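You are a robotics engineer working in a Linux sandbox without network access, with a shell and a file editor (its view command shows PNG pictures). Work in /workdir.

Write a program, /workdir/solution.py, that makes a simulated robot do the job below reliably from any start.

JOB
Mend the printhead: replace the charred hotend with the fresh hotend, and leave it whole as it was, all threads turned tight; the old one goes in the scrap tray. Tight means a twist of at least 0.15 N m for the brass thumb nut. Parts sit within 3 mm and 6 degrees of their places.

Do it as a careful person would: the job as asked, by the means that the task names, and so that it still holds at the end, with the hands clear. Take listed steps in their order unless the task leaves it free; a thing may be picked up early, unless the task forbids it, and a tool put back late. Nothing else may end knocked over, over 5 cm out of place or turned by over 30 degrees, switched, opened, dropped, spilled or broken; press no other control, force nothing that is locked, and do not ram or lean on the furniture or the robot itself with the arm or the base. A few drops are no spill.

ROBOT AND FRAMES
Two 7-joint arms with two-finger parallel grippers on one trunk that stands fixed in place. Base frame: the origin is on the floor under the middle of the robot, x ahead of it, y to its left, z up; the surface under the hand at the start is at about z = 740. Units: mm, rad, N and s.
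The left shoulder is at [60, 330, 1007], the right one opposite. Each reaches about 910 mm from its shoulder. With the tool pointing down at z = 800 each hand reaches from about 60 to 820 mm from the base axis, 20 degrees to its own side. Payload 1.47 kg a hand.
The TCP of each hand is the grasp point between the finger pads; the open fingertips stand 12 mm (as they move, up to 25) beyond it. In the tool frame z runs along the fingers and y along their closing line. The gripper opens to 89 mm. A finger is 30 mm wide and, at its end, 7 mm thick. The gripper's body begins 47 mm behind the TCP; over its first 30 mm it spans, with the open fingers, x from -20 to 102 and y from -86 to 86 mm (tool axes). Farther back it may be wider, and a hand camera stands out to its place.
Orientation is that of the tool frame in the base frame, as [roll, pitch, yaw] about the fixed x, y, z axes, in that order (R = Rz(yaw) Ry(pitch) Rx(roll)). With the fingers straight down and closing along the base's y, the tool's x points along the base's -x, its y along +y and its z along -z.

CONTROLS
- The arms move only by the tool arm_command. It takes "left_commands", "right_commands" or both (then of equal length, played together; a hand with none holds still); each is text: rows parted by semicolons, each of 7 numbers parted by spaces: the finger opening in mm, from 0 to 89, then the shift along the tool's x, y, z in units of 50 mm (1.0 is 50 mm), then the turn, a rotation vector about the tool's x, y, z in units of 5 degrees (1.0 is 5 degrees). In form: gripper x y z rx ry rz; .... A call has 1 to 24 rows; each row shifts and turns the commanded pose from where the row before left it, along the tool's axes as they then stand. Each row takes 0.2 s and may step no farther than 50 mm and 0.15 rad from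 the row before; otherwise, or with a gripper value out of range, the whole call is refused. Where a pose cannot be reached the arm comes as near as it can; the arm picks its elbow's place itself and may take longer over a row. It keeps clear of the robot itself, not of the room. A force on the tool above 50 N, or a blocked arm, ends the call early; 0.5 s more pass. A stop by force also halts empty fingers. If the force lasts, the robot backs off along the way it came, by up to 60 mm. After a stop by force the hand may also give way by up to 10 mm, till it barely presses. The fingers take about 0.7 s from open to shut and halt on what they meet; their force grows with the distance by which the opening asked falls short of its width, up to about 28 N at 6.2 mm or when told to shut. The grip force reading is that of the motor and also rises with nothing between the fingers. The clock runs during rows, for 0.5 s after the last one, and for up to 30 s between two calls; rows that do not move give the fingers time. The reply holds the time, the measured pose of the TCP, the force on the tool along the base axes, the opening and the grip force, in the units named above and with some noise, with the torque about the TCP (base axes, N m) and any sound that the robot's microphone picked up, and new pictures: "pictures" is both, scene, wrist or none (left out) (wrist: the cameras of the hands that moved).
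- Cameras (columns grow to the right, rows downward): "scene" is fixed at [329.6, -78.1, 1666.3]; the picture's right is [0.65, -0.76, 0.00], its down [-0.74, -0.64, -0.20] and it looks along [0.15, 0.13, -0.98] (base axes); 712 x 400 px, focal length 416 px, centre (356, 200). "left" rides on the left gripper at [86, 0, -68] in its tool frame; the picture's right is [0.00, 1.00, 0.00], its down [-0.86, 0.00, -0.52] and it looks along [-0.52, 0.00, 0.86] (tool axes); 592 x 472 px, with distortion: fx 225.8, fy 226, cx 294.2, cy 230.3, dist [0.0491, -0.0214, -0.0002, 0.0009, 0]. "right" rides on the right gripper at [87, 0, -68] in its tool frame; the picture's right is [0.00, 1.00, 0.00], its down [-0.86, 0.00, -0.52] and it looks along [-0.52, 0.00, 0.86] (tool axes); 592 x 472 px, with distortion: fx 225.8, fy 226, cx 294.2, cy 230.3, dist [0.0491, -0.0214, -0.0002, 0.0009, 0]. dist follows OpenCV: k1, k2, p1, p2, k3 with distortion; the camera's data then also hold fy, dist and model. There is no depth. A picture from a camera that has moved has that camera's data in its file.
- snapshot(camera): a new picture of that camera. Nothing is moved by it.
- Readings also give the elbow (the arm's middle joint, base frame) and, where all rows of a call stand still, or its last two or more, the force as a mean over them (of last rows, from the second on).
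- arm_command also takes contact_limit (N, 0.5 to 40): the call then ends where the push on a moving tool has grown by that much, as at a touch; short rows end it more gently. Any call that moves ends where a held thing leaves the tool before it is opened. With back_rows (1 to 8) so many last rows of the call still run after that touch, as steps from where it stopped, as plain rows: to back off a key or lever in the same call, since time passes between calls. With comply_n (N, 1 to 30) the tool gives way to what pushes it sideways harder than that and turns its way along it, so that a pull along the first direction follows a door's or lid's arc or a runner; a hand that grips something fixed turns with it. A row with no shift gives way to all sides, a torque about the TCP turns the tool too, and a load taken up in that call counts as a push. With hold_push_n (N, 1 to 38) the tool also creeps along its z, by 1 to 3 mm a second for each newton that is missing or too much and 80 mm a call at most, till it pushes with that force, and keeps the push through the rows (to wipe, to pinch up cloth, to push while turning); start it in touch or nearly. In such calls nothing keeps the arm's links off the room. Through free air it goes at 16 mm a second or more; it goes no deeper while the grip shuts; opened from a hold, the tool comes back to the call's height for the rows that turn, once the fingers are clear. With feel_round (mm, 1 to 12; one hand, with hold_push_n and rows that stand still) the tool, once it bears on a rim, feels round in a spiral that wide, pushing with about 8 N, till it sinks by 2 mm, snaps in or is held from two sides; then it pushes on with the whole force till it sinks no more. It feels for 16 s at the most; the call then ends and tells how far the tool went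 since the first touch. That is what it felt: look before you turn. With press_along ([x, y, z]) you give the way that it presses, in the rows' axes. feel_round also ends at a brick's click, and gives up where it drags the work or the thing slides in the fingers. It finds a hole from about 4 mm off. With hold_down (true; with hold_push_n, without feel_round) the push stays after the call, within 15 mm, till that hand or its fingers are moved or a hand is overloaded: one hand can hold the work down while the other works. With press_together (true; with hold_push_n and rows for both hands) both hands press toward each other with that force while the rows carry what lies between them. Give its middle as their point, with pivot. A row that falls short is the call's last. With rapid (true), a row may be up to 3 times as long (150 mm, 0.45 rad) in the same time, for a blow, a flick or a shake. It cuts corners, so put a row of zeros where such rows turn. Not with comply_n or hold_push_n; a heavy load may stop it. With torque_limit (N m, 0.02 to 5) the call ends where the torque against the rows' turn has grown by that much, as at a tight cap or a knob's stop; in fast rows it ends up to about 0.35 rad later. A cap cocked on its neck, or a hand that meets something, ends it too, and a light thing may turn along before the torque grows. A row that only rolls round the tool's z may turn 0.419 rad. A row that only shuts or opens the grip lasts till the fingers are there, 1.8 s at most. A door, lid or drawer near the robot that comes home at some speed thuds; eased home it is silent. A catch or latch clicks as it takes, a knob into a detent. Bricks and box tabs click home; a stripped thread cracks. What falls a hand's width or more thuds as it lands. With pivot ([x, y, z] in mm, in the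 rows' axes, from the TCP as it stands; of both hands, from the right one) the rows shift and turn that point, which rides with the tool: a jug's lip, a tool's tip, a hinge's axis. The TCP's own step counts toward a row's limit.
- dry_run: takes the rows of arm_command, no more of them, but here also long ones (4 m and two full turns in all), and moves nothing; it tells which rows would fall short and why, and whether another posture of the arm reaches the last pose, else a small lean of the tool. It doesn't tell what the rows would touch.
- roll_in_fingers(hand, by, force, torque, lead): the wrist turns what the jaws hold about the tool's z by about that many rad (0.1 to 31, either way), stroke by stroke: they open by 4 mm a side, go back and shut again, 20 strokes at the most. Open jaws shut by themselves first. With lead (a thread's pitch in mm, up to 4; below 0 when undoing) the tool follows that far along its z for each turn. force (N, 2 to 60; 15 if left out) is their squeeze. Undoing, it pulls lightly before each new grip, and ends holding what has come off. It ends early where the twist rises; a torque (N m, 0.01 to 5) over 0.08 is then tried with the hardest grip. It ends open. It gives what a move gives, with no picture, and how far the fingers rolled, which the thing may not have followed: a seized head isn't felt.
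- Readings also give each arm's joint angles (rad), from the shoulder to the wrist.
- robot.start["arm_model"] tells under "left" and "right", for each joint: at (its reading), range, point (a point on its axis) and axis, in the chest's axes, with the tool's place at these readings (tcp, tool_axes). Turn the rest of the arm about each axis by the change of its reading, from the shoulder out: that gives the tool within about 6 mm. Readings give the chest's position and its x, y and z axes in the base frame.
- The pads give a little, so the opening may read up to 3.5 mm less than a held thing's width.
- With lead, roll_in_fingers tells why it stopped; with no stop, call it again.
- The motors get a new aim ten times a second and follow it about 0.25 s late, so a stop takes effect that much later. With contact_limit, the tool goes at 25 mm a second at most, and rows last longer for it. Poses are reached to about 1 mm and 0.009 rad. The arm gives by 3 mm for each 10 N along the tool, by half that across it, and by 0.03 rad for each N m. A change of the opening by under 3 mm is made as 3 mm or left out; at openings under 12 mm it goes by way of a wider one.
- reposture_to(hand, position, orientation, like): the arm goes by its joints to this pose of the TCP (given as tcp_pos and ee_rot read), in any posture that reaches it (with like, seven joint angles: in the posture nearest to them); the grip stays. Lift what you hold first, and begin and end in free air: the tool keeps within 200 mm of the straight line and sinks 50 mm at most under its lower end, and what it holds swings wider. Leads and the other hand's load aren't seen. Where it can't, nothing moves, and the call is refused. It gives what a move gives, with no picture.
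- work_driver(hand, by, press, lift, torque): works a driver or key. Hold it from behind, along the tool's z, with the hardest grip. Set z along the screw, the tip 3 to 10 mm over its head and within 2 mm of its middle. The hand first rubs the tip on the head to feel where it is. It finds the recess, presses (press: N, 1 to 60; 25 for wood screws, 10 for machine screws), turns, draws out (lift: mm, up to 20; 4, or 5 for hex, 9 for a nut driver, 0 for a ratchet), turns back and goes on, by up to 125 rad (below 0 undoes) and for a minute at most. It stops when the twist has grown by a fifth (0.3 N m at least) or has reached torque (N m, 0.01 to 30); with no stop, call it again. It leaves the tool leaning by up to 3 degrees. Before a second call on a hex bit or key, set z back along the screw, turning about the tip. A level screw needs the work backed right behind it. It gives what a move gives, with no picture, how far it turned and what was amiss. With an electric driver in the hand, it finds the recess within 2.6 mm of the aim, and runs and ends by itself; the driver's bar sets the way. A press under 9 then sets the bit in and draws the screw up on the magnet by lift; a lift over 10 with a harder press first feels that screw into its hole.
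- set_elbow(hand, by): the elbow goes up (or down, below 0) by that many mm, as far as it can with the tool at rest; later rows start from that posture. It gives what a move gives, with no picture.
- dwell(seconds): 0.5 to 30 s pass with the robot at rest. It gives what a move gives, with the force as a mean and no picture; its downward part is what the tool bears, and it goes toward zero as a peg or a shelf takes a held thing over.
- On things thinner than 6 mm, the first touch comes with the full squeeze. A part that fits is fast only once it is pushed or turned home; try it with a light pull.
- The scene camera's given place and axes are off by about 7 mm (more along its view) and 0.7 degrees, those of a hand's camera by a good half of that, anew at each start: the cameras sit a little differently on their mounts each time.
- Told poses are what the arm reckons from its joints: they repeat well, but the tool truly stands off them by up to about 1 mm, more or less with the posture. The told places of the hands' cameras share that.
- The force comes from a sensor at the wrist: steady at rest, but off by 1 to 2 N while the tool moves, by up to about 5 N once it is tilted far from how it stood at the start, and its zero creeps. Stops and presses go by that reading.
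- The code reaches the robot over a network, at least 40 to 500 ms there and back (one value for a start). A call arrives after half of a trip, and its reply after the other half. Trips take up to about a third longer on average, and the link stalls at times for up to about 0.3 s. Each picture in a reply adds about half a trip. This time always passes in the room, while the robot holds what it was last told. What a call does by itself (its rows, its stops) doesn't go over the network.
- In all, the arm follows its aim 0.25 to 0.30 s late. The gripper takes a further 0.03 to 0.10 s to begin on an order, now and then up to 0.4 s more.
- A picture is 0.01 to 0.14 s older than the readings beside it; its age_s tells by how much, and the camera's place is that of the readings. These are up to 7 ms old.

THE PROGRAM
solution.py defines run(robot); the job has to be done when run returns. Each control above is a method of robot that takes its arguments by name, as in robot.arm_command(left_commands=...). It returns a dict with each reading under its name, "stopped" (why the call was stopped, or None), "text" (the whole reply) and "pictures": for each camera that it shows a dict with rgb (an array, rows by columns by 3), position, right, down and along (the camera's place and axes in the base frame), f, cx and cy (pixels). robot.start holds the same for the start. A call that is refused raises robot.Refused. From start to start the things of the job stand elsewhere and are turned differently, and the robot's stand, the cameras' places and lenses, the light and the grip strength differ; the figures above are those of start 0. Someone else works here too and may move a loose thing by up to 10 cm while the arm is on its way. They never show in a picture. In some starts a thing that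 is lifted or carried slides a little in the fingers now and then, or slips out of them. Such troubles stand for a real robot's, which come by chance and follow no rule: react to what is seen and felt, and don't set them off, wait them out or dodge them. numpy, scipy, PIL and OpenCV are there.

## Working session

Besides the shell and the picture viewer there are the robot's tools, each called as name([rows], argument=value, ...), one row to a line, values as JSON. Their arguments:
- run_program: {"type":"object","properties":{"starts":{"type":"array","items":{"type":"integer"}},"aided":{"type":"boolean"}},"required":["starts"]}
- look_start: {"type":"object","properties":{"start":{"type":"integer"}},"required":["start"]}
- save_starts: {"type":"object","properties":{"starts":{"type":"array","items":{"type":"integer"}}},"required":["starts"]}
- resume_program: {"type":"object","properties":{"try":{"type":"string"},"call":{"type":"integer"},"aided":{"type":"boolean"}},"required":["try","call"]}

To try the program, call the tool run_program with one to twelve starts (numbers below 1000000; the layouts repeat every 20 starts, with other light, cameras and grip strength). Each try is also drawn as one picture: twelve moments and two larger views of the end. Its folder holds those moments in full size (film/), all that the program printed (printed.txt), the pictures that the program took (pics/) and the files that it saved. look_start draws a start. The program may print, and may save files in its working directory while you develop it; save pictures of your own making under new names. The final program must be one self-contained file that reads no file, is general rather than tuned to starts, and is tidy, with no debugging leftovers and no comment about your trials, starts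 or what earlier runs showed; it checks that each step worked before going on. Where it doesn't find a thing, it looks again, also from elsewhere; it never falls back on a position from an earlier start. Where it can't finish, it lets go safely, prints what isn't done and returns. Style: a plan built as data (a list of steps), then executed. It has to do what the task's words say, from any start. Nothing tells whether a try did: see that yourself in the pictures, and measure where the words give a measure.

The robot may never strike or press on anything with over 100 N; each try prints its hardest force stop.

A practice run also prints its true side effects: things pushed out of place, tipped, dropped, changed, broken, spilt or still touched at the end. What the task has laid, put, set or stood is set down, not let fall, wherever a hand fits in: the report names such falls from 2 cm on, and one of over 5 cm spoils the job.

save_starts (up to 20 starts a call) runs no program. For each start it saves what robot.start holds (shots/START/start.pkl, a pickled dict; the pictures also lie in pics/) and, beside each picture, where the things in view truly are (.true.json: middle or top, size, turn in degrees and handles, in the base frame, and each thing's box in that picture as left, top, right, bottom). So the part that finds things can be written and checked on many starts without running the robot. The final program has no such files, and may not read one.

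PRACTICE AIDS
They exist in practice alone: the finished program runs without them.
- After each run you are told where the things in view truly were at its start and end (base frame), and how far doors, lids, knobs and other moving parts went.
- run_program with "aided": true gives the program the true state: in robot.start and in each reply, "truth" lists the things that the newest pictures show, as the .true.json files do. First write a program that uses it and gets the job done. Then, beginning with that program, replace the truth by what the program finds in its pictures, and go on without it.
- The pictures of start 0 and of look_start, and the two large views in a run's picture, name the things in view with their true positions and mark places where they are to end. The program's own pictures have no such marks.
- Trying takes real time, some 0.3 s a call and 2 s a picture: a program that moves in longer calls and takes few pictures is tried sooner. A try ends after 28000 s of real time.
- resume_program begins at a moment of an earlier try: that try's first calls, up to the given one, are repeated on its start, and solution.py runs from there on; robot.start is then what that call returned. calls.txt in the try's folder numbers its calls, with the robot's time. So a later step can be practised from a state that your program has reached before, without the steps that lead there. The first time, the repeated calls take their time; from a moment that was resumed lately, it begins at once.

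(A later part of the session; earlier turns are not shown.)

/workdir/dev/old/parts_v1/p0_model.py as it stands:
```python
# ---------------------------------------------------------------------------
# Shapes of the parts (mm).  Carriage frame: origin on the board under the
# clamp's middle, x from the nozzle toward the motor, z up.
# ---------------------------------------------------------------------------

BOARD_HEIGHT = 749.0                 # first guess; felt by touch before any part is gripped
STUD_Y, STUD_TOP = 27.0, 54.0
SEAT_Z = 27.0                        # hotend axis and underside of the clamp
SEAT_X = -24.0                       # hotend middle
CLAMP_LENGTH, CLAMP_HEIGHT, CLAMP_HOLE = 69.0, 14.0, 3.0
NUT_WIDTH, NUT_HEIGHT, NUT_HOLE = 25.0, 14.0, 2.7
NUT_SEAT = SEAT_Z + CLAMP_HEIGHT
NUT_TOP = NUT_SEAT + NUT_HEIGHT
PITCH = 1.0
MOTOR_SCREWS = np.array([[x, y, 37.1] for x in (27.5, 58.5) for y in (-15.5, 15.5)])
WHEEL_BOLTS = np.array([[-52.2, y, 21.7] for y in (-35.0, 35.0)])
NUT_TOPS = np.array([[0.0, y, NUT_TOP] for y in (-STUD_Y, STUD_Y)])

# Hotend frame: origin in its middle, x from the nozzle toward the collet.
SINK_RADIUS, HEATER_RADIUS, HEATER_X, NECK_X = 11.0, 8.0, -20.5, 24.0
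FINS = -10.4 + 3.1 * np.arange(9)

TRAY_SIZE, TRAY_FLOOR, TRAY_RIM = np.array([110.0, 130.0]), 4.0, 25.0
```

```bash
cd /workdir/dev; cat parts/p0_model.py parts/p3_hand.py; cat hooks.py build.py
```

```text
# ---------------------------------------------------------------------------
# Shapes (mm).  Carriage frame: origin on the board under the clamp's middle,
# x from the nozzle toward the motor, z up.  Part frames: origin in the part's
# middle, x along its main axis (of a hotend: from the nozzle to the collet).
# ---------------------------------------------------------------------------

BOARD_HEIGHT = 749.0                 # first guess; felt by touch before any part is gripped
BOARD_HALF, BOARD_THICKNESS = np.array([140.0, 390.0]), 9.0
FRAME_HALF = np.array([74.0, 56.0])
STUD_Y, STUD_TOP = 27.0, 54.0
SEAT_X, SEAT_Z = -24.0, 27.0         # middle of the seated hotend; the clamp's underside is at the same height
CLAMP_LENGTH, CLAMP_WIDTH, CLAMP_HEIGHT, CLAMP_HOLE = 69.0, 15.0, 14.0, 3.0
NUT_WIDTH, NUT_HEIGHT, NUT_HOLE = 25.0, 14.0, 2.7
BOSS_RADIUS, BOSS_HEIGHT = 6.5, 4.0  # under the nut's knurled disc
NUT_SEAT = SEAT_Z + CLAMP_HEIGHT
NUT_TOP = NUT_SEAT + NUT_HEIGHT
PITCH, THREAD_LENGTH = 1.0, 6.0
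HOTEND_LENGTH, SINK_RADIUS, HEATER_RADIUS = 70.0, 11.0, 8.0
FINS = -10.4 + 3.1 * np.arange(9)
TRAY_SIZE, TRAY_FLOOR, TRAY_RIM = np.array([130.0, 110.0]), 4.0, 25.0

MOTOR_SCREWS = np.array([[x, y, 37.1] for x in (27.5, 58.5) for y in (-15.5, 15.5)])
WHEEL_BOLTS = np.array([[-52.2, y, 21.7] for y in (-35.0, 35.0)])
NUT_TOPS = np.array([[0.0, y, NUT_TOP] for y in (-STUD_Y, STUD_Y)])

FIXTURES = [                         # middle x, middle y, half length, half width, top
    (0.0, 0.0, *BOARD_HALF, 0.0),
    (0.0, 0.0, *FRAME_HALF, 11.0),
    (42.5, 0.0, 21.5, 21.5, 38.0),   # motor
    (14.0, 0.0, 7.0, 3.0, 30.0),     # feed tube
    (0.0, 0.0, 7.5, 34.5, 21.0),     # hotend block, in its notch
    (-28.0, 0.0, 3.0, 16.0, 16.0),   # hotend rest, in its notch
    *[(x, sign * y, *rest) for sign in (-1, 1) for x, y, *rest in (
        (0.0, 23.0, 7.5, 11.5, SEAT_Z), (-28.0, 13.5, 3.0, 2.5, 25.0), (0.0, STUD_Y, 2.5, 2.5, STUD_TOP),
        (-52.2, 35.0, 9.0, 9.0, 17.0), (-52.2, 35.0, 4.5, 4.5, 22.0))],
]


Edge = namedtuple("Edge", "inside outside channel weight normal", defaults=[None])
LIGHT, BLUE, RED = np.ones(3) / 3, np.array([-1.0, 0.0, 1.0]), np.array([1.0, 0.0, 0.0])


class Shape:
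    """A solid's surface as points with outward area vectors, and the edges that pictures show of it.

    An edge is eight pairs of points that straddle it, and the colour channel that falls across it (None: any
    change).  The edges of a `turned` shape are given for a camera on its +z side.
    """

    def __init__(self, inside, half, edges=(), turned=False):
        self.edges, self.turned = edges, turned
        grid = np.stack(np.meshgrid(*[np.arange(-h - 1.75, h + 2.0, 0.5) for h in half], indexing="ij"), -1)
        solid = ndimage.gaussian_filter(inside(*np.moveaxis(grid, -1, 0)).astype(float), 0.7)
        areas = -0.25 * np.stack(np.gradient(solid), -1).reshape(-1, 3)
        sizes = np.linalg.norm(areas, axis=1)
        grid, areas, sizes = grid.reshape(-1, 3)[sizes > 1e-3], areas[sizes > 1e-3], sizes[sizes > 1e-3]
        facing = np.argmax(np.c_[areas, -areas], axis=1)
        cells = np.unique(np.c_[np.round(grid / 3.5), facing], axis=0, return_inverse=True)[1].ravel()
        total = np.bincount(cells, sizes)
        self.points = np.stack([np.bincount(cells, sizes * column) / total for column in grid.T], -1)[total > 1.0]
        self.areas = np.stack([np.bincount(cells, column) for column in areas.T], -1)[total > 1.0]


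def arc(x, radius, first=-55.0, last=55.0):
    """Points round the x axis, by their angle from +z."""
    angles = np.radians(np.linspace(first, last, 8))
    return np.stack([np.full(8, x), radius * np.sin(angles), radius * np.cos(angles)], -1)


def line(first, last, y, z=0.0):
    """Points along x."""
    return np.stack([np.linspace(first, last, 8), np.full(8, y), np.full(8, z)], -1)


def nut_shape():
    top, shoulder = NUT_HEIGHT / 2, BOSS_HEIGHT - NUT_HEIGHT / 2

    def inside(x, y, z):
        return (np.abs(x) < top) & (np.hypot(y, z) < np.where(x > shoulder, NUT_WIDTH / 2, BOSS_RADIUS))

    up, down = np.array([1.0, 0.0, 0.0]), np.array([-1.0, 0.0, 0.0])
    edges = [Edge(line(shoulder + 1, top - 2, sign * 11.7), line(shoulder + 1, top - 2, sign * 13.3), None, 0.5) for sign in (-1, 1)]
    for half in ((-78.75, 78.75), (101.25, 258.75)):
        edges += [Edge(arc(top, 4.0, *half), arc(top, 1.9, *half), RED, 1.0, up),
                  Edge(arc(top, 10.8, *half), arc(top, 13.3, *half), None, 1.5, up),
                  Edge(arc(top, 4.0, *half), arc(top, 9.5, *half), None, -1.5, up),
                  Edge(arc(-top, 4.6, *half), arc(-top, 1.9, *half), RED, 0.7, down),
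                  Edge(arc(shoulder, 11.2, *half), arc(shoulder, 13.5, *half), None, 1.1, down),
                  Edge(arc(shoulder, 10.0, *half), arc(shoulder, 11.2, *half), None, -1.5, down)]
    edges += [Edge(arc(top, 5.5), arc(top, 7.5), None, -1.5, up),
              Edge(arc(-top, 5.3), arc(shoulder - 1.5, BOSS_RADIUS), None, 2.0, down)]
    return Shape(inside, (7, 13, 13), edges, turned=True)


def clamp_shape():
    def inside(x, y, z):
        eyes = np.hypot(np.abs(x) - STUD_Y, y) < CLAMP_WIDTH / 2
        bar = (np.abs(x) < 21.0) & (np.abs(y) < 6.5) & ((np.abs(x) > 12.0) | (z > -0.5))
        return (eyes | bar) & (np.abs(z) < CLAMP_HEIGHT / 2)

    edges = []
    for sign in (-1, 1):
        z, normal = sign * CLAMP_HEIGHT / 2, np.array([0.0, 0.0, sign])
        for end in (-1, 1):
            hole, lip = (arc(z, radius, 0.0, 315.0)[:, ::-1] + [end * STUD_Y, 0, 0] for radius in (2.1, 4.0))
            rim, beyond = (arc(z, radius, -100.0, 100.0)[:, ::-1] * [end, 1, 1] + [end * STUD_Y, 0, 0] for radius in (6.7, 8.3))
            edges += [Edge(lip, hole, RED, 2.0, normal), Edge(rim, beyond, None, 1.0, normal)]
        edges.append(Edge(line(-18, 18, sign * 5.7, 7.0), line(-18, 18, sign * 7.3, 7.0), None, 1.0, np.array([0.0, 0.0, 1.0])))
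        edges.append(Edge(line(-10, 10, sign * 6.5, 0.5), line(-10, 10, sign * 6.5, -1.5), RED, 1.5, np.array([0.0, sign, 0.0])))
    return Shape(inside, (35, 8, 7), edges)


def hotend_shape(fresh):
    def inside(x, y, z):
        ends, radii = [-35, -28.5, -14, -11, 17, 27, 31, 35], [0, 3, HEATER_RADIUS, 2.5, SINK_RADIUS, 6, 8, 4.3, 0]
        return np.hypot(y, z) < np.take(radii, np.searchsorted(ends, x))

    edges = [Edge(arc(x, SINK_RADIUS), arc(x + shift, SINK_RADIUS), LIGHT, 0.5) for x in FINS[:-1] for shift in (-1.55, 1.55)]
    edges += [Edge(arc(28.6, 8.0, -40, 40), arc(31.6, 4.3, -40, 40), LIGHT, 2.0), Edge(arc(30.2, 8.0), arc(33.2, 4.3), LIGHT, 2.0)]
    outline = [(-26, -16, HEATER_RADIUS, BLUE if fresh else None, 2.0), (-10.4, 14.4, SINK_RADIUS, None, 2.5),
               (21.8, 26.2, 6.0, None, 1.0), (27.6, 30.4, 8.0, None, 1.0), (32, 34.5, 4.3, None, 0.7)]
    edges += [Edge(line(first, last, sign * (radius - 0.6)), line(first, last, sign * (radius + 0.6)), channel, weight)
              for first, last, radius, channel, weight in outline for sign in (-1, 1)]
    if fresh:
        edges += [Edge(arc(-25.0, 8.0), arc(-29.0, 8.0), BLUE, 2.0),
                  Edge(arc(-15.2, 8.0, -30, 30), arc(-10.4, SINK_RADIUS, -30, 30), BLUE, 3.0)]
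    return Shape(inside, (35, 11, 11), edges, turned=True)


BLOCK = np.mgrid[-7.5:8:3, -34.5:35:3, 12:28:3].reshape(3, -1).T   # the orange block that bears the studs
# ---------------------------------------------------------------------------
# Moving a hand
# ---------------------------------------------------------------------------

UP = np.array([0.0, 0.0, 1.0])
OPEN = 89.0
WRIST_LIMIT = 2.85                   # how far the last joint is used, either way
FAST_ROLL = 0.415                    # per row
ARM_REACH = 712.0                    # level distance of the wrist from the shoulder
HAND_LENGTH = 200.0


class Trouble(Exception):
    """Something went otherwise than the step needs."""


def tool_axes(yaw, lean=0.0):
    """Fingers down and the camera looking along the level direction `yaw`; a lean lifts the camera's side."""
    return turn_z(yaw) @ np.diag([-1.0, 1.0, -1.0]) @ Rot.from_euler("y", lean).as_matrix()


def finger_reach(opening):
    """How far the fingertips stand beyond the TCP."""
    return float(np.interp(opening, [0, 15, 25, 40, 60, 89], [23.5, 24.6, 24.6, 23.5, 20.5, 12.0]))


class Hand:
    """One arm with its gripper and camera.  Every move starts from the measured pose."""

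    def __init__(self, robot, side, parts):
        self.robot, self.side, self.parts = robot, side, parts
        self.sign = 1.0 if side == "left" else -1.0
        self.shoulder = np.array([60.0, self.sign * 330.0])
        self.partner = None          # the other hand
        self.jaws = OPEN             # opening asked
        self.load = None             # the part in the fingers
        self.hold = None             # its pose in the tool frame
        self.mount = np.zeros(6)     # correction of the camera's told place
        self.carriage = None         # the carriage's frame as this hand sees it
        self.yaw, self.wrist = 0.0, robot.start[f"{side}_joint angles"][6]
        self.read(robot.start)
        self.camera = self.tool.local(robot.start["pictures"][side]["position"])

    def read(self, reply):
        def reading(name):
            return np.array(reply[f"{self.side}_{name}"], float)

        self.position, self.opening = reading("tcp_pos"), float(reading("opening"))
        self.tool = Frame(self.position, Rot.from_euler("xyz", reading("ee_rot")).as_matrix())
        self.twist = reading("ft_torque")[2]
        wrist = reading("joint angles")[6]
        expected = self.yaw + self.sign * (wrist - self.wrist)
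        self.yaw, self.wrist = expected + wrap(self.tool.yaw + np.pi - expected), wrist

    def held_pose(self):
        return self.tool.outer(self.hold)

    def check_load(self):
        if self.load and self.opening < 6.0:
            part, self.load = self.load, None
            part.leave(self.held_pose(), known=False)
            raise Trouble(f"the {part.name} slipped out of the fingers")

    def look(self):
        """A picture at rest, its place reckoned from the tool's, so that seeing and moving agree."""
        reply = self.robot.arm_command(**{f"{self.side}_commands": self.row()}, pictures="wrist")
        self.read(reply)
        self.check_load()
        return View(dict(reply["pictures"][self.side], position=self.tool.place(self.camera)), self.mount)

    def reaches(self, point):
        return np.linalg.norm(point[:2] - self.shoulder) < ARM_REACH

    def within_reach(self, point):
        """The place nearest to `point` that the hand reaches with ease."""
        way = point[:2] - self.shoulder
        return at_height(self.shoulder + way * min(1.0, (ARM_REACH - 12.0) / np.linalg.norm(way)), point[2])

    def yaw_range(self):
        """The least and the greatest yaw that the wrist allows about here."""
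        middle = self.yaw - self.sign * self.wrist
        return middle - WRIST_LIMIT, middle + WRIST_LIMIT

    def facing(self, yaw, period=2 * np.pi):
        """The yaw like `yaw`, give or take whole periods, that suits the wrist best."""
        low, high = self.yaw_range()
        middle = (low + high) / 2
        return float(np.clip(middle + wrap(yaw - middle, period), low, high))

    def row(self, shift=(0.0, 0.0, 0.0), turn=(0.0, 0.0, 0.0)):
        return " ".join(f"{value:.5f}" for value in (self.jaws, *np.divide(shift, 50.0), *np.degrees(turn) / 5.0))

    def roll_rows(self, yaw_change, step=FAST_ROLL):
        count = int(np.ceil(abs(yaw_change) / step))
        return [self.row(turn=(0.0, 0.0, -yaw_change / count)) for _ in range(count)]

    def shift_rows(self, shift, step):
        count = max(1, int(np.ceil(np.linalg.norm(shift) / step)))
        return [self.row(shift @ self.tool.axes / count)] * count

    def play(self, rows, **guards):
        """Play rows; True if one of the guards ended them."""
        for first in range(0, len(rows), 24):
            reply = self.robot.arm_command(**{f"{self.side}_commands": "; ".join(rows[first:first + 24])}, **guards)
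            self.read(reply)
            stopped = reply["stopped"] or ""
            self.check_load()
            if "out of reach" in reply["text"]:
                raise Trouble(f"a pose is out of the {self.side} arm's reach")
            if stopped and (not guards or "passed its limit" in stopped):
                raise Trouble(f"the {self.side} hand was stopped: {stopped}")
            if stopped:
                return True
        return False

    def move(self, target, yaw=None, lean=0.0, step=40.0):
        """Turn upright to `yaw`, then go straight to `target`."""
        yaw = self.yaw if yaw is None else yaw
        if abs(yaw - self.yaw) > 0.25 and self.tool.axes[2, 2] > -0.99:
            self.move(self.within_reach(self.position))
        rows, axes = [], self.tool.axes
        if abs(yaw - self.yaw) > 0.25:
            rows, axes = self.roll_rows(yaw - self.yaw), axes @ turn_z(self.yaw - yaw)
        shift = np.asarray(target, float) - self.position
        turn = Rot.from_matrix(axes.T @ tool_axes(yaw, lean)).as_rotvec()
        count = int(np.ceil(max(np.linalg.norm(shift) / step, np.linalg.norm(turn) / 0.14, 1.0)))
        for _ in range(count):
            rows.append(self.row(shift @ axes / count, turn / count))
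            axes = axes @ Rot.from_rotvec(turn / count).as_matrix()
        self.play(rows)

    def line_up(self, target, yaw, lean=0.0):
        """Come onto `target` from just above.  Half of each miss is corrected: the rest is scatter."""
        self.move(target + 7.5 * UP, yaw, lean, step=25.0)
        for height in (5.0, 2.5, 0.0):
            self.move(at_height((target + self.position) / 2, target[2] + height), (yaw + self.yaw) / 2, lean)

    def rise(self, z, step=20.0, **guards):
        """Go straight up to the height z; True if one of the guards ended that."""
        return z > self.position[2] + 1.0 and self.play(self.shift_rows(UP * (z - self.position[2]), step), **guards)

    def feel_down(self, z, step=2.0):
        """Go straight down to the height z; True if something is touched on the way."""
        return self.play(self.shift_rows(UP * (z - self.position[2]), step), contact_limit=3.0)

    def set_jaws(self, opening):
        self.jaws = opening
        self.play([self.row()])
# ---- dev hooks ----
import pickle, base64, time
np.set_printoptions(precision=2, suppress=True, linewidth=200)
DEV = dict(log=None, calls=0, t=0.0, pics=0, plan=None, truth=None)
RESUME = None
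def note(*a):
    if DEV['log'] is None: DEV['log'] = open('log.txt', 'w')
    print('#', *[round(x, 3) if isinstance(x, float) else x for x in a], file=DEV['log'], flush=True)
SHORT = {'brass thumb nut': 'nut', 'hotend clamp': 'clamp', 'fresh hotend': 'fresh', 'charred hotend': 'char', 'scrap tray': 'tray', 'printhead carriage': 'car'}
def truths(rep): return ' '.join(f"{SHORT[x['name']]}{[int(v) for v in x['centre']]}y{x['yaw']:.0f}t{x['tilt']}".replace(' ', '') for x in rep.get('truth') or [] if x['name'] in SHORT)
class Spy:
    def __init__(s, robot): s.r, s.start, s.Refused = robot, robot.start, robot.Refused
    def __getattr__(s, name):
        def call(**kw):
            rep = getattr(s.r, name)(**kw); DEV['calls'] += 1; DEV['rep'] = rep
            if name == 'snapshot':
                note(DEV['calls'], 'look', kw['camera'], truths(rep)); return rep
            h = 'left' if 'left_commands' in kw or kw.get('hand') == 'left' else 'right'
            rows = kw.get(h + '_commands', '').split(';')
            extra = [l[:130] for l in rep['text'].split('\n') if not l.startswith(('left_', 'right_', 'chest', 't:', 'right joints', 'left joints', 'stops so far'))]
            extra = ['TOUCH' if 'as much as was asked' in l and 'force' in l else l for l in extra]
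            R = Rot.from_euler('xyz', rep[h + '_ee_rot']).as_matrix(); DEV['t'] = rep['t']
            if 'pictures' in kw:
                note(DEV['calls'], 'look', h[0], rep[h + '_tcp_pos'], truths(rep)); return rep
            print(DEV['calls'], '%.1f' % rep['t'], h[0], len(rows), 'g%s' % rows[0].split('.')[0].strip(), rep[h + '_tcp_pos'], 'y%.1f' % np.degrees(np.arctan2(-R[1, 0], -R[0, 0])), 'j%.2f' % rep[h + '_joint angles'][6],
                  'F', rep[h + '_contact_force'], 'T', rep[h + '_ft_torque'][2], 'o', rep[h + '_opening'], *[f'{k}={v}' for k, v in kw.items() if 'commands' not in k], *extra, file=DEV['log'], flush=True)
            return rep
        return call
_look = Hand.look
def fr_(f): return f and (f.origin.tolist(), f.axes.tolist())
def _spy_look(h):
    v = _look(h); v.number = DEV['calls']
    pic = dict(v.picture); pic['rgb'] = np.asarray(pic['rgb'], np.uint8)
    pickle.dump(dict(pic=pic, truth=DEV['rep'].get('truth'), mount=h.mount, carriage=fr_(h.carriage), tcp=h.position, yaw=h.yaw, axes=h.tool.axes, side=h.side, load=h.load and h.load.name, hold=fr_(h.load and h.hold)), open('v%03d.pkl' % DEV['calls'], 'wb'))
    DEV.setdefault('looks', []).append(DEV['calls'])
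    return v
Hand.look = _spy_look
def dev_located(hand, part, place, pose, rating):
    key = {'left thumb nut': 'nut', 'right thumb nut': 'nut', 'clamp': 'clamp', 'fresh hotend': 'fresh', 'charred hotend': 'char'}[part.name]
    tr = [x for x in DEV['rep'].get('truth') or [] if SHORT.get(x['name']) == key]
    tr = min(tr, key=lambda x: np.linalg.norm(np.array(x['centre']) - (pose.origin if pose else place))) if tr else None
    note('LOCATED', key, pose and hand.carriage.local(pose.origin), pose and 'az %.0f tilt %.0f' % (np.degrees(pose.yaw), np.degrees(part.tilt(pose))), 'rating', rating, tr and pose and ('err', (pose.origin - tr['centre']).round(1).tolist(), tr['yaw'], tr['tilt']))
    with open('located.txt', 'a') as f:
        print(repr(dict(looks=DEV['looks'][-4:], part=part.name, place=place.tolist(), pose=fr_(pose), rating=float(rating), truth=tr, others=[(o.name, fr_(p)) for o, p in others(hand, part)])), file=f)
def dev_state(plan):
    hands = {s.hand.side: {k: getattr(s.hand, k) for k in ('mount', 'carriage', 'yaw', 'wrist', 'jaws')} for s in plan}
    parts = {p.name: {k: getattr(p, k) for k in ('fitted', 'pose', 'place', 'backed') if hasattr(p, k)} for p in plan[0].hand.parts}
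    def plain(v): return ('F', fr_(v)) if isinstance(v, Frame) else ('A', v.tolist()) if isinstance(v, np.ndarray) else v if v is None or isinstance(v, bool) else float(v)
    return {n: {a: {k: plain(v) for k, v in d.items()} for a, d in g.items()} for n, g in (('hands', hands), ('parts', parts))}
def dev_start(robot, plan):
    note('start'); DEV['plan'] = plan
    DEV['rng'] = np.random.default_rng(int(abs(robot.start['left_tcp_pos'][0]) * 10) + DROPS['seed'])
    spy = Spy(robot)
    for s in plan: s.hand.robot = spy
    if RESUME:
        def rich(v): return (Frame(*v[1]) if v[0] == 'F' else np.array(v[1])) if isinstance(v, tuple) else v
        DEV['calls'] = RESUME['calls']
        for s in plan: vars(s.hand).update({k: rich(v) for k, v in RESUME['hands'][s.hand.side].items()})
        for p in plan[0].hand.parts: vars(p).update({k: rich(v) for k, v in RESUME['parts'][p.name].items()})
        return plan[RESUME['index']:RESUME.get('stop')]
    return plan
def dev_step(step):
    index = [s is step for s in DEV['plan']].index(True); DEV['dropped'] = 0
    note('STEP', index, step.title, 'after call', DEV['calls'], 't', DEV['t'])
    with open('states.txt', 'a') as f: print(repr(dict(dev_state(DEV['plan']), index=index, calls=DEV['calls'])), file=f)
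# ---- deliberate drops, to practise the recovery ----
DROPS = dict(p=0.0, seed=0, span=(2, 22))
_carry, _play, _grasp, _release = carry, Hand.play, grasp, release
def grasp(hand, part, pose, grip):
    DEV['drop'] = None; DEV['armed'] = True
    return _grasp(hand, part, pose, grip)
def release(hand):
    DEV['drop'] = None
    return _release(hand)
def carry(hand, point, yaw):
    if DEV.pop('armed', None) and not DEV['dropped'] and DEV['rng'].random() < DROPS['p']:
        DEV['drop'] = int(DEV['rng'].integers(*DROPS['span'])); DEV['dropped'] += 1
    return _carry(hand, point, yaw)
def _drop_play(h, rows, **guards):
    k = DEV.get('drop')
    if k is None or not h.load: return _play(h, rows, **guards)
    if k >= len(rows):
        DEV['drop'] = k - len(rows); return _play(h, rows, **guards)
    DEV['drop'] = None; wide = '%.1f' % min(h.opening + 8, 89)
    rows = rows[:k] + [' '.join([wide] + r.split()[1:]) for r in (rows[k:k + 3] + [h.row()] * 3)[:3]]
    load, h.load = h.load, None
    _play(h, rows, **guards); note('DROPPED', load.name, h.carriage.local(h.position))
    h.load = load; h.rise(h.position[2] + 8) if False else None
    h.load = None; h.jaws = float(wide); h.rise(h.carriage.origin[2] + CLEAR); load.leave(h.held_pose(), known=False)
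    raise Trouble('dev drop of the ' + load.name)
Hand.play = _drop_play
"""build.py [final] | [resume RUNDIR INDEX [STOP]] | [extra=FILE]"""
import sys, glob, re
HEAD = '''"""Mend the printhead: swap the charred hotend for the fresh one and close the printhead again."""

from collections import namedtuple

import cv2
import numpy as np
from scipy import ndimage
from scipy.optimize import least_squares
from scipy.spatial.transform import Rotation as Rot
'''
args = [a for a in sys.argv[1:] if not a.startswith('extra=')]
src = '\n\n'.join([HEAD] + [open(f).read() for f in sorted(glob.glob('/workdir/dev/parts/p*.py'))])
if args[:1] == ['final']:
    src = ''.join(l for l in src.splitlines(True) if '#DEV' not in l)
else:
    src += '\n\n' + open('/workdir/dev/hooks.py').read()
    if args[:1] == ['resume']:
        st = [s for s in map(eval, open(f'/workdir/runs/{args[1]}/states.txt')) if s['index'] == int(args[2])][0]
        if len(args) > 3: st['stop'] = int(args[3])
        src += f'\nRESUME = {st!r}\n'; print('resume at call', st['calls'])
    for a in sys.argv[1:]:
        if a.startswith('extra='): src += '\n' + open(a[6:]).read()
open('/workdir/solution.py', 'w').write(src); compile(src, 'solution.py', 'exec'); print(len(src.splitlines()), 'lines')
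```

run_program(starts=[6,7,3,11,13,18,19,1,5,10,14,16], aided=true)

```text
start 6: the program ran to its end; ended at 821 s after 484 calls; force stops 0; side effects: none; picture: runs/014_start6/film.png
truly, at the start (base frame, mm): fresh hotend middle [567.0, -163.0, 760.0], turned -171.0 degrees; hotend clamp middle [640.0, 20.0, 783.0], turned -90.0 degrees; brass thumb nut middle [640.0, 47.0, 797.0], turned -90.0 degrees; brass thumb nut middle [640.0, -7.0, 797.0], turned -90.0 degrees; charred hotend middle [616.0, 20.0, 776.0], turned -90.0 degrees; scrap top [640.0, 210.0, 753.0], turned -90.0 degrees; scrap tray middle [640.0, 210.0, 761.0], turned -90.0 degrees; printhead carriage middle [640.0, 20.0, 776.0], turned -90.0 degrees; printhead service board middle [640.0, 20.0, 752.0], turned -90.0 degrees
truly, at the end (base frame, mm): fresh hotend middle [616.0, 20.0, 776.0], turned -90.0 degrees; hotend clamp middle [640.0, 20.0, 783.0], turned 90.0 degrees; brass thumb nut middle [640.0, 47.0, 797.0], turned 158.0 degrees; brass thumb nut middle [640.0, -7.0, 797.0], turned 58.0 degrees; charred hotend middle [644.0, 211.0, 764.0], turned -90.0 degrees; scrap top [640.0, 210.0, 753.0], turned -90.0 degrees; scrap tray middle [640.0, 210.0, 761.0], turned -90.0 degrees
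lay the charred hotend in the scrap tray: the charred hotend slipped out of the fingers
screw the right thumb nut on tight: the fingers do not get round the right thumb nut
The printhead is mended.

start 7: the program ran to its end; ended at 900 s after 506 calls; force stops 0; side effects: none; picture: runs/014_start7/film.png
truly, at the start (base frame, mm): fresh hotend middle [660.0, -223.0, 760.0], turned 126.0 degrees; hotend clamp middle [640.0, -30.0, 783.0], turned -90.0 degrees; brass thumb nut middle [640.0, -3.0, 797.0], turned -90.0 degrees; brass thumb nut middle [640.0, -57.0, 797.0], turned -90.0 degrees; charred hotend middle [616.0, -30.0, 776.0], turned -90.0 degrees; scrap top [640.0, 160.0, 753.0], turned -90.0 degrees; scrap tray middle [640.0, 160.0, 761.0], turned -90.0 degrees; printhead carriage middle [640.0, -30.0, 776.0], turned -90.0 degrees; printhead service board middle [640.0, -30.0, 752.0], turned -90.0 degrees
truly, at the end (base frame, mm): fresh hotend middle [617.0, -30.0, 776.0], turned 89.0 degrees; hotend clamp middle [640.0, -30.0, 783.0], turned -90.0 degrees; brass thumb nut middle [640.0, -3.0, 797.0], turned -46.0 degrees; brass thumb nut middle [640.0, -57.0, 797.0], turned 71.0 degrees; charred hotend middle [642.0, 160.0, 764.0], turned -89.0 degrees; scrap top [640.0, 160.0, 753.0], turned -90.0 degrees; scrap tray middle [640.0, 160.0, 761.0], turned -90.0 degrees
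seat the fresh hotend: the fingers did not get the fresh hotend
The printhead is mended.

start 3: the program ran to its end; ended at 758 s after 456 calls; force stops 0; side effects: none; picture: runs/014_start3/film.png
truly, at the start (base frame, mm): fresh hotend middle [441.0, -250.0, 760.0], turned 134.0 degrees; hotend clamp middle [490.0, -80.0, 783.0], turned -90.0 degrees; brass thumb nut middle [490.0, -53.0, 797.0], turned -90.0 degrees; brass thumb nut middle [490.0, -107.0, 797.0], turned -90.0 degrees; charred hotend middle [466.0, -80.0, 776.0], turned -90.0 degrees; scrap top [490.0, 110.0, 753.0], turned -90.0 degrees; scrap tray middle [490.0, 110.0, 761.0], turned -90.0 degrees; printhead carriage middle [490.0, -80.0, 776.0], turned -90.0 degrees; printhead service board middle [490.0, -80.0, 752.0], turned -90.0 degrees
truly, at the end (base frame, mm): fresh hotend middle [467.0, -79.0, 776.0], turned -91.0 degrees; hotend clamp middle [490.0, -80.0, 783.0], turned 90.0 degrees; brass thumb nut middle [490.0, -53.0, 797.0], turned 161.0 degrees; brass thumb nut middle [490.0, -107.0, 797.0], turned 67.0 degrees; charred hotend middle [493.0, 111.0, 764.0], turned -90.0 degrees; scrap top [490.0, 110.0, 753.0], turned -90.0 degrees; scrap tray middle [490.0, 110.0, 761.0], turned -90.0 degrees; printhead carriage middle [490.0, -80.0, 776.0], turned -90.0 degrees; printhead service board middle [490.0, -80.0, 752.0], turned -90.0 degrees
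The printhead is mended.

start 11: the program ran to its end; ended at 937 s after 541 calls; force stops 0; side effects: none; picture: runs/014_start11/film.png
truly, at the start (base frame, mm): fresh hotend middle [400.0, -151.0, 760.0], turned 80.0 degrees; hotend clamp middle [490.0, -30.0, 783.0], turned -90.0 degrees; brass thumb nut middle [490.0, -3.0, 797.0], turned -90.0 degrees; brass thumb nut middle [490.0, -57.0, 797.0], turned -90.0 degrees; charred hotend middle [466.0, -30.0, 776.0], turned -90.0 degrees; scrap top [490.0, 160.0, 753.0], turned -90.0 degrees; scrap tray middle [490.0, 160.0, 761.0], turned -90.0 degrees; printhead carriage middle [490.0, -30.0, 776.0], turned -90.0 degrees; printhead service board middle [490.0, -30.0, 752.0], turned -90.0 degrees; printhead leaflet middle [797.0, 12.0, 873.0], turned -90.0 degrees
truly, at the end (base frame, mm): fresh hotend middle [465.0, -30.0, 776.0], turned -90.0 degrees; hotend clamp middle [490.0, -31.0, 783.0], turned 90.0 degrees; brass thumb nut middle [490.0, -3.0, 797.0], turned 162.0 degrees; brass thumb nut middle [490.0, -57.0, 797.0], turned 65.0 degrees; charred hotend middle [492.0, 163.0, 764.0], turned 91.0 degrees; scrap top [490.0, 160.0, 753.0], turned -90.0 degrees; scrap tray middle [490.0, 160.0, 761.0], turned -90.0 degrees; printhead carriage middle [490.0, -30.0, 776.0], turned -90.0 degrees; printhead service board middle [490.0, -30.0, 752.0], turned -90.0 degrees
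lay the charred hotend in the scrap tray: the charred hotend slipped out of the fingers
lay the charred hotend in the scrap tray: the fingers do not get round the charred hotend
put the clamp back: the fingers did not get the clamp
screw the right thumb nut on tight: the right thumb nut slipped out of the fingers
The printhead is mended.

start 13: the program ran to its end; ended at 769 s after 442 calls; force stops 0; side effects: none; picture: runs/014_start13/film.png
truly, at the start (base frame, mm): fresh hotend middle [470.0, -280.0, 760.0], turned -133.0 degrees; hotend clamp middle [490.0, -30.0, 783.0], turned -90.0 degrees; brass thumb nut middle [490.0, -3.0, 797.0], turned -90.0 degrees; brass thumb nut middle [490.0, -57.0, 797.0], turned -90.0 degrees; charred hotend middle [466.0, -30.0, 776.0], turned -90.0 degrees; scrap top [490.0, 160.0, 753.0], turned -90.0 degrees; scrap tray middle [490.0, 160.0, 761.0], turned -90.0 degrees; printhead carriage middle [490.0, -30.0, 776.0], turned -90.0 degrees; printhead service board middle [490.0, -30.0, 752.0], turned -90.0 degrees; printhead leaflet middle [755.0, -30.0, 873.0], turned -90.0 degrees
truly, at the end (base frame, mm): fresh hotend middle [466.0, -30.0, 776.0], turned -90.0 degrees; hotend clamp middle [490.0, -30.0, 783.0], turned 90.0 degrees; brass thumb nut middle [490.0, -3.0, 797.0], turned 164.0 degrees; brass thumb nut middle [490.0, -57.0, 797.0], turned 67.0 degrees; charred hotend middle [490.0, 159.0, 764.0], turned -90.0 degrees; scrap top [490.0, 160.0, 753.0], turned -90.0 degrees; scrap tray middle [490.0, 160.0, 761.0], turned -90.0 degrees; printhead carriage middle [490.0, -30.0, 776.0], turned -90.0 degrees; printhead service board middle [490.0, -30.0, 752.0], turned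 -90.0 degrees
The printhead is mended.

start 18: the program ran to its end; ended at 875 s after 517 calls; force stops 0; side effects: none; picture: runs/014_start18/film.png
truly, at the start (base frame, mm): fresh hotend middle [526.0, -171.0, 760.0], turned -86.0 degrees; hotend clamp middle [540.0, 70.0, 783.0], turned -90.0 degrees; brass thumb nut middle [540.0, 97.0, 797.0], turned -90.0 degrees; brass thumb nut middle [540.0, 43.0, 797.0], turned -90.0 degrees; charred hotend middle [516.0, 70.0, 776.0], turned -90.0 degrees; scrap top [540.0, 260.0, 753.0], turned -90.0 degrees; printhead carriage middle [540.0, 70.0, 776.0], turned -90.0 degrees; scrap tray middle [540.0, 260.0, 761.0], turned -90.0 degrees; printhead service board middle [540.0, 70.0, 752.0], turned -90.0 degrees
truly, at the end (base frame, mm): fresh hotend middle [516.0, 70.0, 776.0], turned -90.0 degrees; hotend clamp middle [541.0, 70.0, 783.0], turned -90.0 degrees; brass thumb nut middle [540.0, 97.0, 797.0], turned 137.0 degrees; brass thumb nut middle [540.0, 43.0, 797.0], turned 118.0 degrees; charred hotend middle [542.0, 260.0, 764.0], turned -90.0 degrees; scrap top [540.0, 260.0, 753.0], turned -90.0 degrees; scrap tray middle [540.0, 260.0, 761.0], turned -90.0 degrees; printhead carriage middle [540.0, 70.0, 776.0], turned -90.0 degrees; printhead service board middle [540.0, 70.0, 752.0], turned -90.0 degrees
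put the clamp back: the fingers did not get the clamp
The printhead is mended.

start 19: the program ran to its end; ended at 974 s after 509 calls; force stops 0; side effects: none; picture: runs/014_start19/film.png
truly, at the start (base frame, mm): fresh hotend middle [550.0, -236.0, 760.0], turned 95.0 degrees; hotend clamp middle [590.0, -30.0, 783.0], turned -90.0 degrees; brass thumb nut middle [590.0, -3.0, 797.0], turned -90.0 degrees; brass thumb nut middle [590.0, -57.0, 797.0], turned -90.0 degrees; charred hotend middle [566.0, -30.0, 776.0], turned -90.0 degrees; scrap top [590.0, 160.0, 753.0], turned -90.0 degrees; scrap tray middle [590.0, 160.0, 761.0], turned -90.0 degrees; printhead carriage middle [590.0, -30.0, 776.0], turned -90.0 degrees; printhead service board middle [590.0, -30.0, 752.0], turned -90.0 degrees
truly, at the end (base frame, mm): fresh hotend middle [567.0, -30.0, 776.0], turned -90.0 degrees; hotend clamp middle [591.0, -31.0, 783.0], turned 90.0 degrees; brass thumb nut middle [591.0, -3.0, 797.0], turned 159.0 degrees; brass thumb nut middle [590.0, -57.0, 797.0], turned 70.0 degrees; charred hotend middle [593.0, 159.0, 764.0], turned -91.0 degrees; scrap top [590.0, 160.0, 753.0], turned -90.0 degrees; scrap tray middle [590.0, 160.0, 761.0], turned -90.0 degrees
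lay the charred hotend in the scrap tray: the charred hotend slipped out of the fingers
The printhead is mended.

start 1: the program ran to its end; ended at 827 s after 473 calls; force stops 0; side effects: none; picture: runs/014_start1/film.png
truly, at the start (base frame, mm): fresh hotend middle [443.0, -117.0, 760.0], turned -15.0 degrees; hotend clamp middle [490.0, 20.0, 783.0], turned -90.0 degrees; brass thumb nut middle [490.0, 47.0, 797.0], turned -90.0 degrees; brass thumb nut middle [490.0, -7.0, 797.0], turned -90.0 degrees; charred hotend middle [466.0, 20.0, 776.0], turned -90.0 degrees; scrap top [490.0, 210.0, 753.0], turned -90.0 degrees; scrap tray middle [490.0, 210.0, 761.0], turned -90.0 degrees; printhead carriage middle [490.0, 20.0, 776.0], turned -90.0 degrees; printhead service board middle [490.0, 20.0, 752.0], turned -90.0 degrees; printhead leaflet middle [799.0, 33.0, 873.0], turned -92.0 degrees
truly, at the end (base frame, mm): fresh hotend middle [466.0, 20.0, 776.0], turned -90.0 degrees; hotend clamp middle [490.0, 20.0, 783.0], turned 90.0 degrees; brass thumb nut middle [490.0, 47.0, 797.0], turned 163.0 degrees; brass thumb nut middle [490.0, -7.0, 797.0], turned -174.0 degrees; charred hotend middle [493.0, 211.0, 764.0], turned -90.0 degrees; scrap top [490.0, 210.0, 753.0], turned -90.0 degrees; scrap tray middle [490.0, 210.0, 761.0], turned -90.0 degrees; printhead carriage middle [490.0, 20.0, 776.0], turned -90.0 degrees; printhead service board middle [490.0, 20.0, 752.0], turned -90.0 degrees
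take off the right thumb nut: the right thumb nut slipped out of the fingers
The printhead is mended.

start 5: the program ran to its end; ended at 746 s after 378 calls; force stops 0; side effects: none; picture: runs/014_start5/film.png
truly, at the start (base frame, mm): fresh hotend middle [470.0, -183.0, 760.0], turned -179.0 degrees; hotend clamp middle [490.0, 20.0, 783.0], turned -90.0 degrees; brass thumb nut middle [490.0, 47.0, 797.0], turned -90.0 degrees; brass thumb nut middle [490.0, -7.0, 797.0], turned -90.0 degrees; charred hotend middle [466.0, 20.0, 776.0], turned -90.0 degrees; scrap top [490.0, 210.0, 753.0], turned -90.0 degrees; printhead carriage middle [490.0, 20.0, 776.0], turned -90.0 degrees; printhead service board middle [490.0, 20.0, 752.0], turned -90.0 degrees; scrap tray middle [490.0, 210.0, 761.0], turned -90.0 degrees; printhead leaflet middle [755.0, 20.0, 873.0], turned -90.0 degrees
truly, at the end (base frame, mm): fresh hotend middle [484.0, -182.0, 760.0], turned -155.0 degrees; hotend clamp middle [393.0, 106.0, 756.0], turned -90.0 degrees; brass thumb nut middle [490.0, 103.0, 756.0], turned -7.0 degrees; brass thumb nut middle [491.0, -65.0, 756.0], turned -50.0 degrees; charred hotend middle [491.0, 208.0, 764.0], turned -90.0 degrees; scrap top [490.0, 210.0, 753.0], turned -90.0 degrees; scrap tray middle [490.0, 210.0, 761.0], turned -90.0 degrees; printhead carriage middle [490.0, 20.0, 776.0], turned -90.0 degrees; printhead service board middle [490.0, 20.0, 752.0], turned -90.0 degrees
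seat the fresh hotend: the fresh hotend is stuck
seat the fresh hotend: the fresh hotend is stuck
seat the fresh hotend: the fresh hotend is stuck
seat the fresh hotend: the fresh hotend is stuck
seat the fresh hotend: the fresh hotend is stuck
seat the fresh hotend: the fresh hotend is stuck
seat the fresh hotend: the fresh hotend is stuck
seat the fresh hotend: the fresh hotend is stuck
Not done: seat the fresh hotend; put the clamp back; screw the left thumb nut on tight; screw the right thumb nut on tight

start 10: the program ran to its end; ended at 794 s after 451 calls; force stops 0; side effects: none; picture: runs/014_start10/film.png
truly, at the start (base frame, mm): fresh hotend middle [485.0, -173.0, 760.0], turned -99.0 degrees; hotend clamp middle [440.0, 70.0, 783.0], turned -90.0 degrees; brass thumb nut middle [440.0, 97.0, 797.0], turned -90.0 degrees; brass thumb nut middle [440.0, 43.0, 797.0], turned -90.0 degrees; charred hotend middle [416.0, 70.0, 776.0], turned -90.0 degrees; scrap top [440.0, 260.0, 753.0], turned -90.0 degrees; scrap tray middle [440.0, 260.0, 761.0], turned -90.0 degrees; printhead carriage middle [440.0, 70.0, 776.0], turned -90.0 degrees; printhead service board middle [440.0, 70.0, 752.0], turned -90.0 degrees; printhead leaflet middle [705.0, 70.0, 873.0], turned -90.0 degrees
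truly, at the end (base frame, mm): fresh hotend middle [416.0, 70.0, 776.0], turned -90.0 degrees; hotend clamp middle [440.0, 70.0, 783.0], turned 90.0 degrees; brass thumb nut middle [440.0, 97.0, 797.0], turned 177.0 degrees; brass thumb nut middle [440.0, 43.0, 797.0], turned 90.0 degrees; charred hotend middle [442.0, 260.0, 764.0], turned -91.0 degrees; scrap top [440.0, 260.0, 753.0], turned -90.0 degrees; scrap tray middle [440.0, 260.0, 761.0], turned -90.0 degrees; printhead carriage middle [440.0, 70.0, 776.0], turned -90.0 degrees; printhead service board middle [440.0, 70.0, 752.0], turned -90.0 degrees
The printhead is mended.

start 14: the program ran to its end; ended at 62 s after 39 calls; force stops 0; side effects: none; picture: runs/014_start14/film.png
truly, at the start (base frame, mm): fresh hotend middle [596.0, -259.0, 760.0], turned 90.0 degrees; hotend clamp middle [640.0, -30.0, 783.0], turned -90.0 degrees; brass thumb nut middle [640.0, -3.0, 797.0], turned -90.0 degrees; brass thumb nut middle [640.0, -57.0, 797.0], turned -90.0 degrees; charred hotend middle [616.0, -30.0, 776.0], turned -90.0 degrees; scrap top [640.0, 160.0, 753.0], turned -90.0 degrees; scrap tray middle [640.0, 160.0, 761.0], turned -90.0 degrees; printhead carriage middle [640.0, -30.0, 776.0], turned -90.0 degrees; printhead service board middle [640.0, -30.0, 752.0], turned -90.0 degrees
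truly, at the end (base frame, mm): fresh hotend middle [596.0, -259.0, 760.0], turned 90.0 degrees; hotend clamp middle [640.0, -30.0, 783.0], turned -90.0 degrees; brass thumb nut middle [640.0, -3.0, 797.0], turned -90.0 degrees; brass thumb nut middle [640.0, -57.0, 797.0], turned -90.0 degrees; charred hotend middle [616.0, -30.0, 776.0], turned -90.0 degrees; scrap top [640.0, 160.0, 753.0], turned -90.0 degrees; printhead carriage middle [640.0, -30.0, 776.0], turned -90.0 degrees; printhead service board middle [640.0, -30.0, 752.0], turned -90.0 degrees; printhead leaflet middle [905.0, -30.0, 873.0], turned -90.0 degrees; scrap tray middle [640.0, 160.0, 761.0], turned -90.0 degrees
find the printhead with the right hand: a pose is out of the right arm's reach
find the printhead with the right hand: a pose is out of the right arm's reach
find the printhead with the right hand: a pose is out of the right arm's reach
find the printhead with the right hand: a pose is out of the right arm's reach
find the printhead with the right hand: a pose is out of the right arm's reach
find the printhead with the right hand: a pose is out of the right arm's reach
find the printhead with the right hand: a pose is out of the right arm's reach
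find the printhead with the right hand: a pose is out of the right arm's reach
clear the hand: a pose is out of the right arm's reach
Not done: find the printhead with the right hand; take off the right thumb nut; take off the left thumb nut; take off the clamp; lay the charred hotend in the scrap tray; seat the fresh hotend; put the clamp back; screw the left thumb nut on tight; screw the right thumb nut on tight

start 16: the program ran to its end; ended at 750 s after 442 calls; force stops 0; side effects: none; picture: runs/014_start16/film.png
truly, at the start (base frame, mm): fresh hotend middle [589.0, -303.0, 760.0], turned -78.0 degrees; hotend clamp middle [590.0, -80.0, 783.0], turned -90.0 degrees; brass thumb nut middle [590.0, -53.0, 797.0], turned -90.0 degrees; brass thumb nut middle [590.0, -107.0, 797.0], turned -90.0 degrees; charred hotend middle [566.0, -80.0, 776.0], turned -90.0 degrees; scrap top [590.0, 110.0, 753.0], turned -90.0 degrees; scrap tray middle [590.0, 110.0, 761.0], turned -90.0 degrees; printhead carriage middle [590.0, -80.0, 776.0], turned -90.0 degrees; printhead service board middle [590.0, -80.0, 752.0], turned -90.0 degrees
truly, at the end (base frame, mm): fresh hotend middle [565.0, -80.0, 776.0], turned -90.0 degrees; hotend clamp middle [590.0, -80.0, 783.0], turned 90.0 degrees; brass thumb nut middle [590.0, -53.0, 797.0], turned 160.0 degrees; brass thumb nut middle [590.0, -107.0, 797.0], turned 12.0 degrees; charred hotend middle [591.0, 108.0, 764.0], turned -91.0 degrees; scrap top [590.0, 110.0, 753.0], turned -90.0 degrees; scrap tray middle [590.0, 110.0, 761.0], turned -90.0 degrees; printhead carriage middle [590.0, -80.0, 776.0], turned -90.0 degrees; printhead service board middle [590.0, -80.0, 752.0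], turned -90.0 degrees
The printhead is mended.
```

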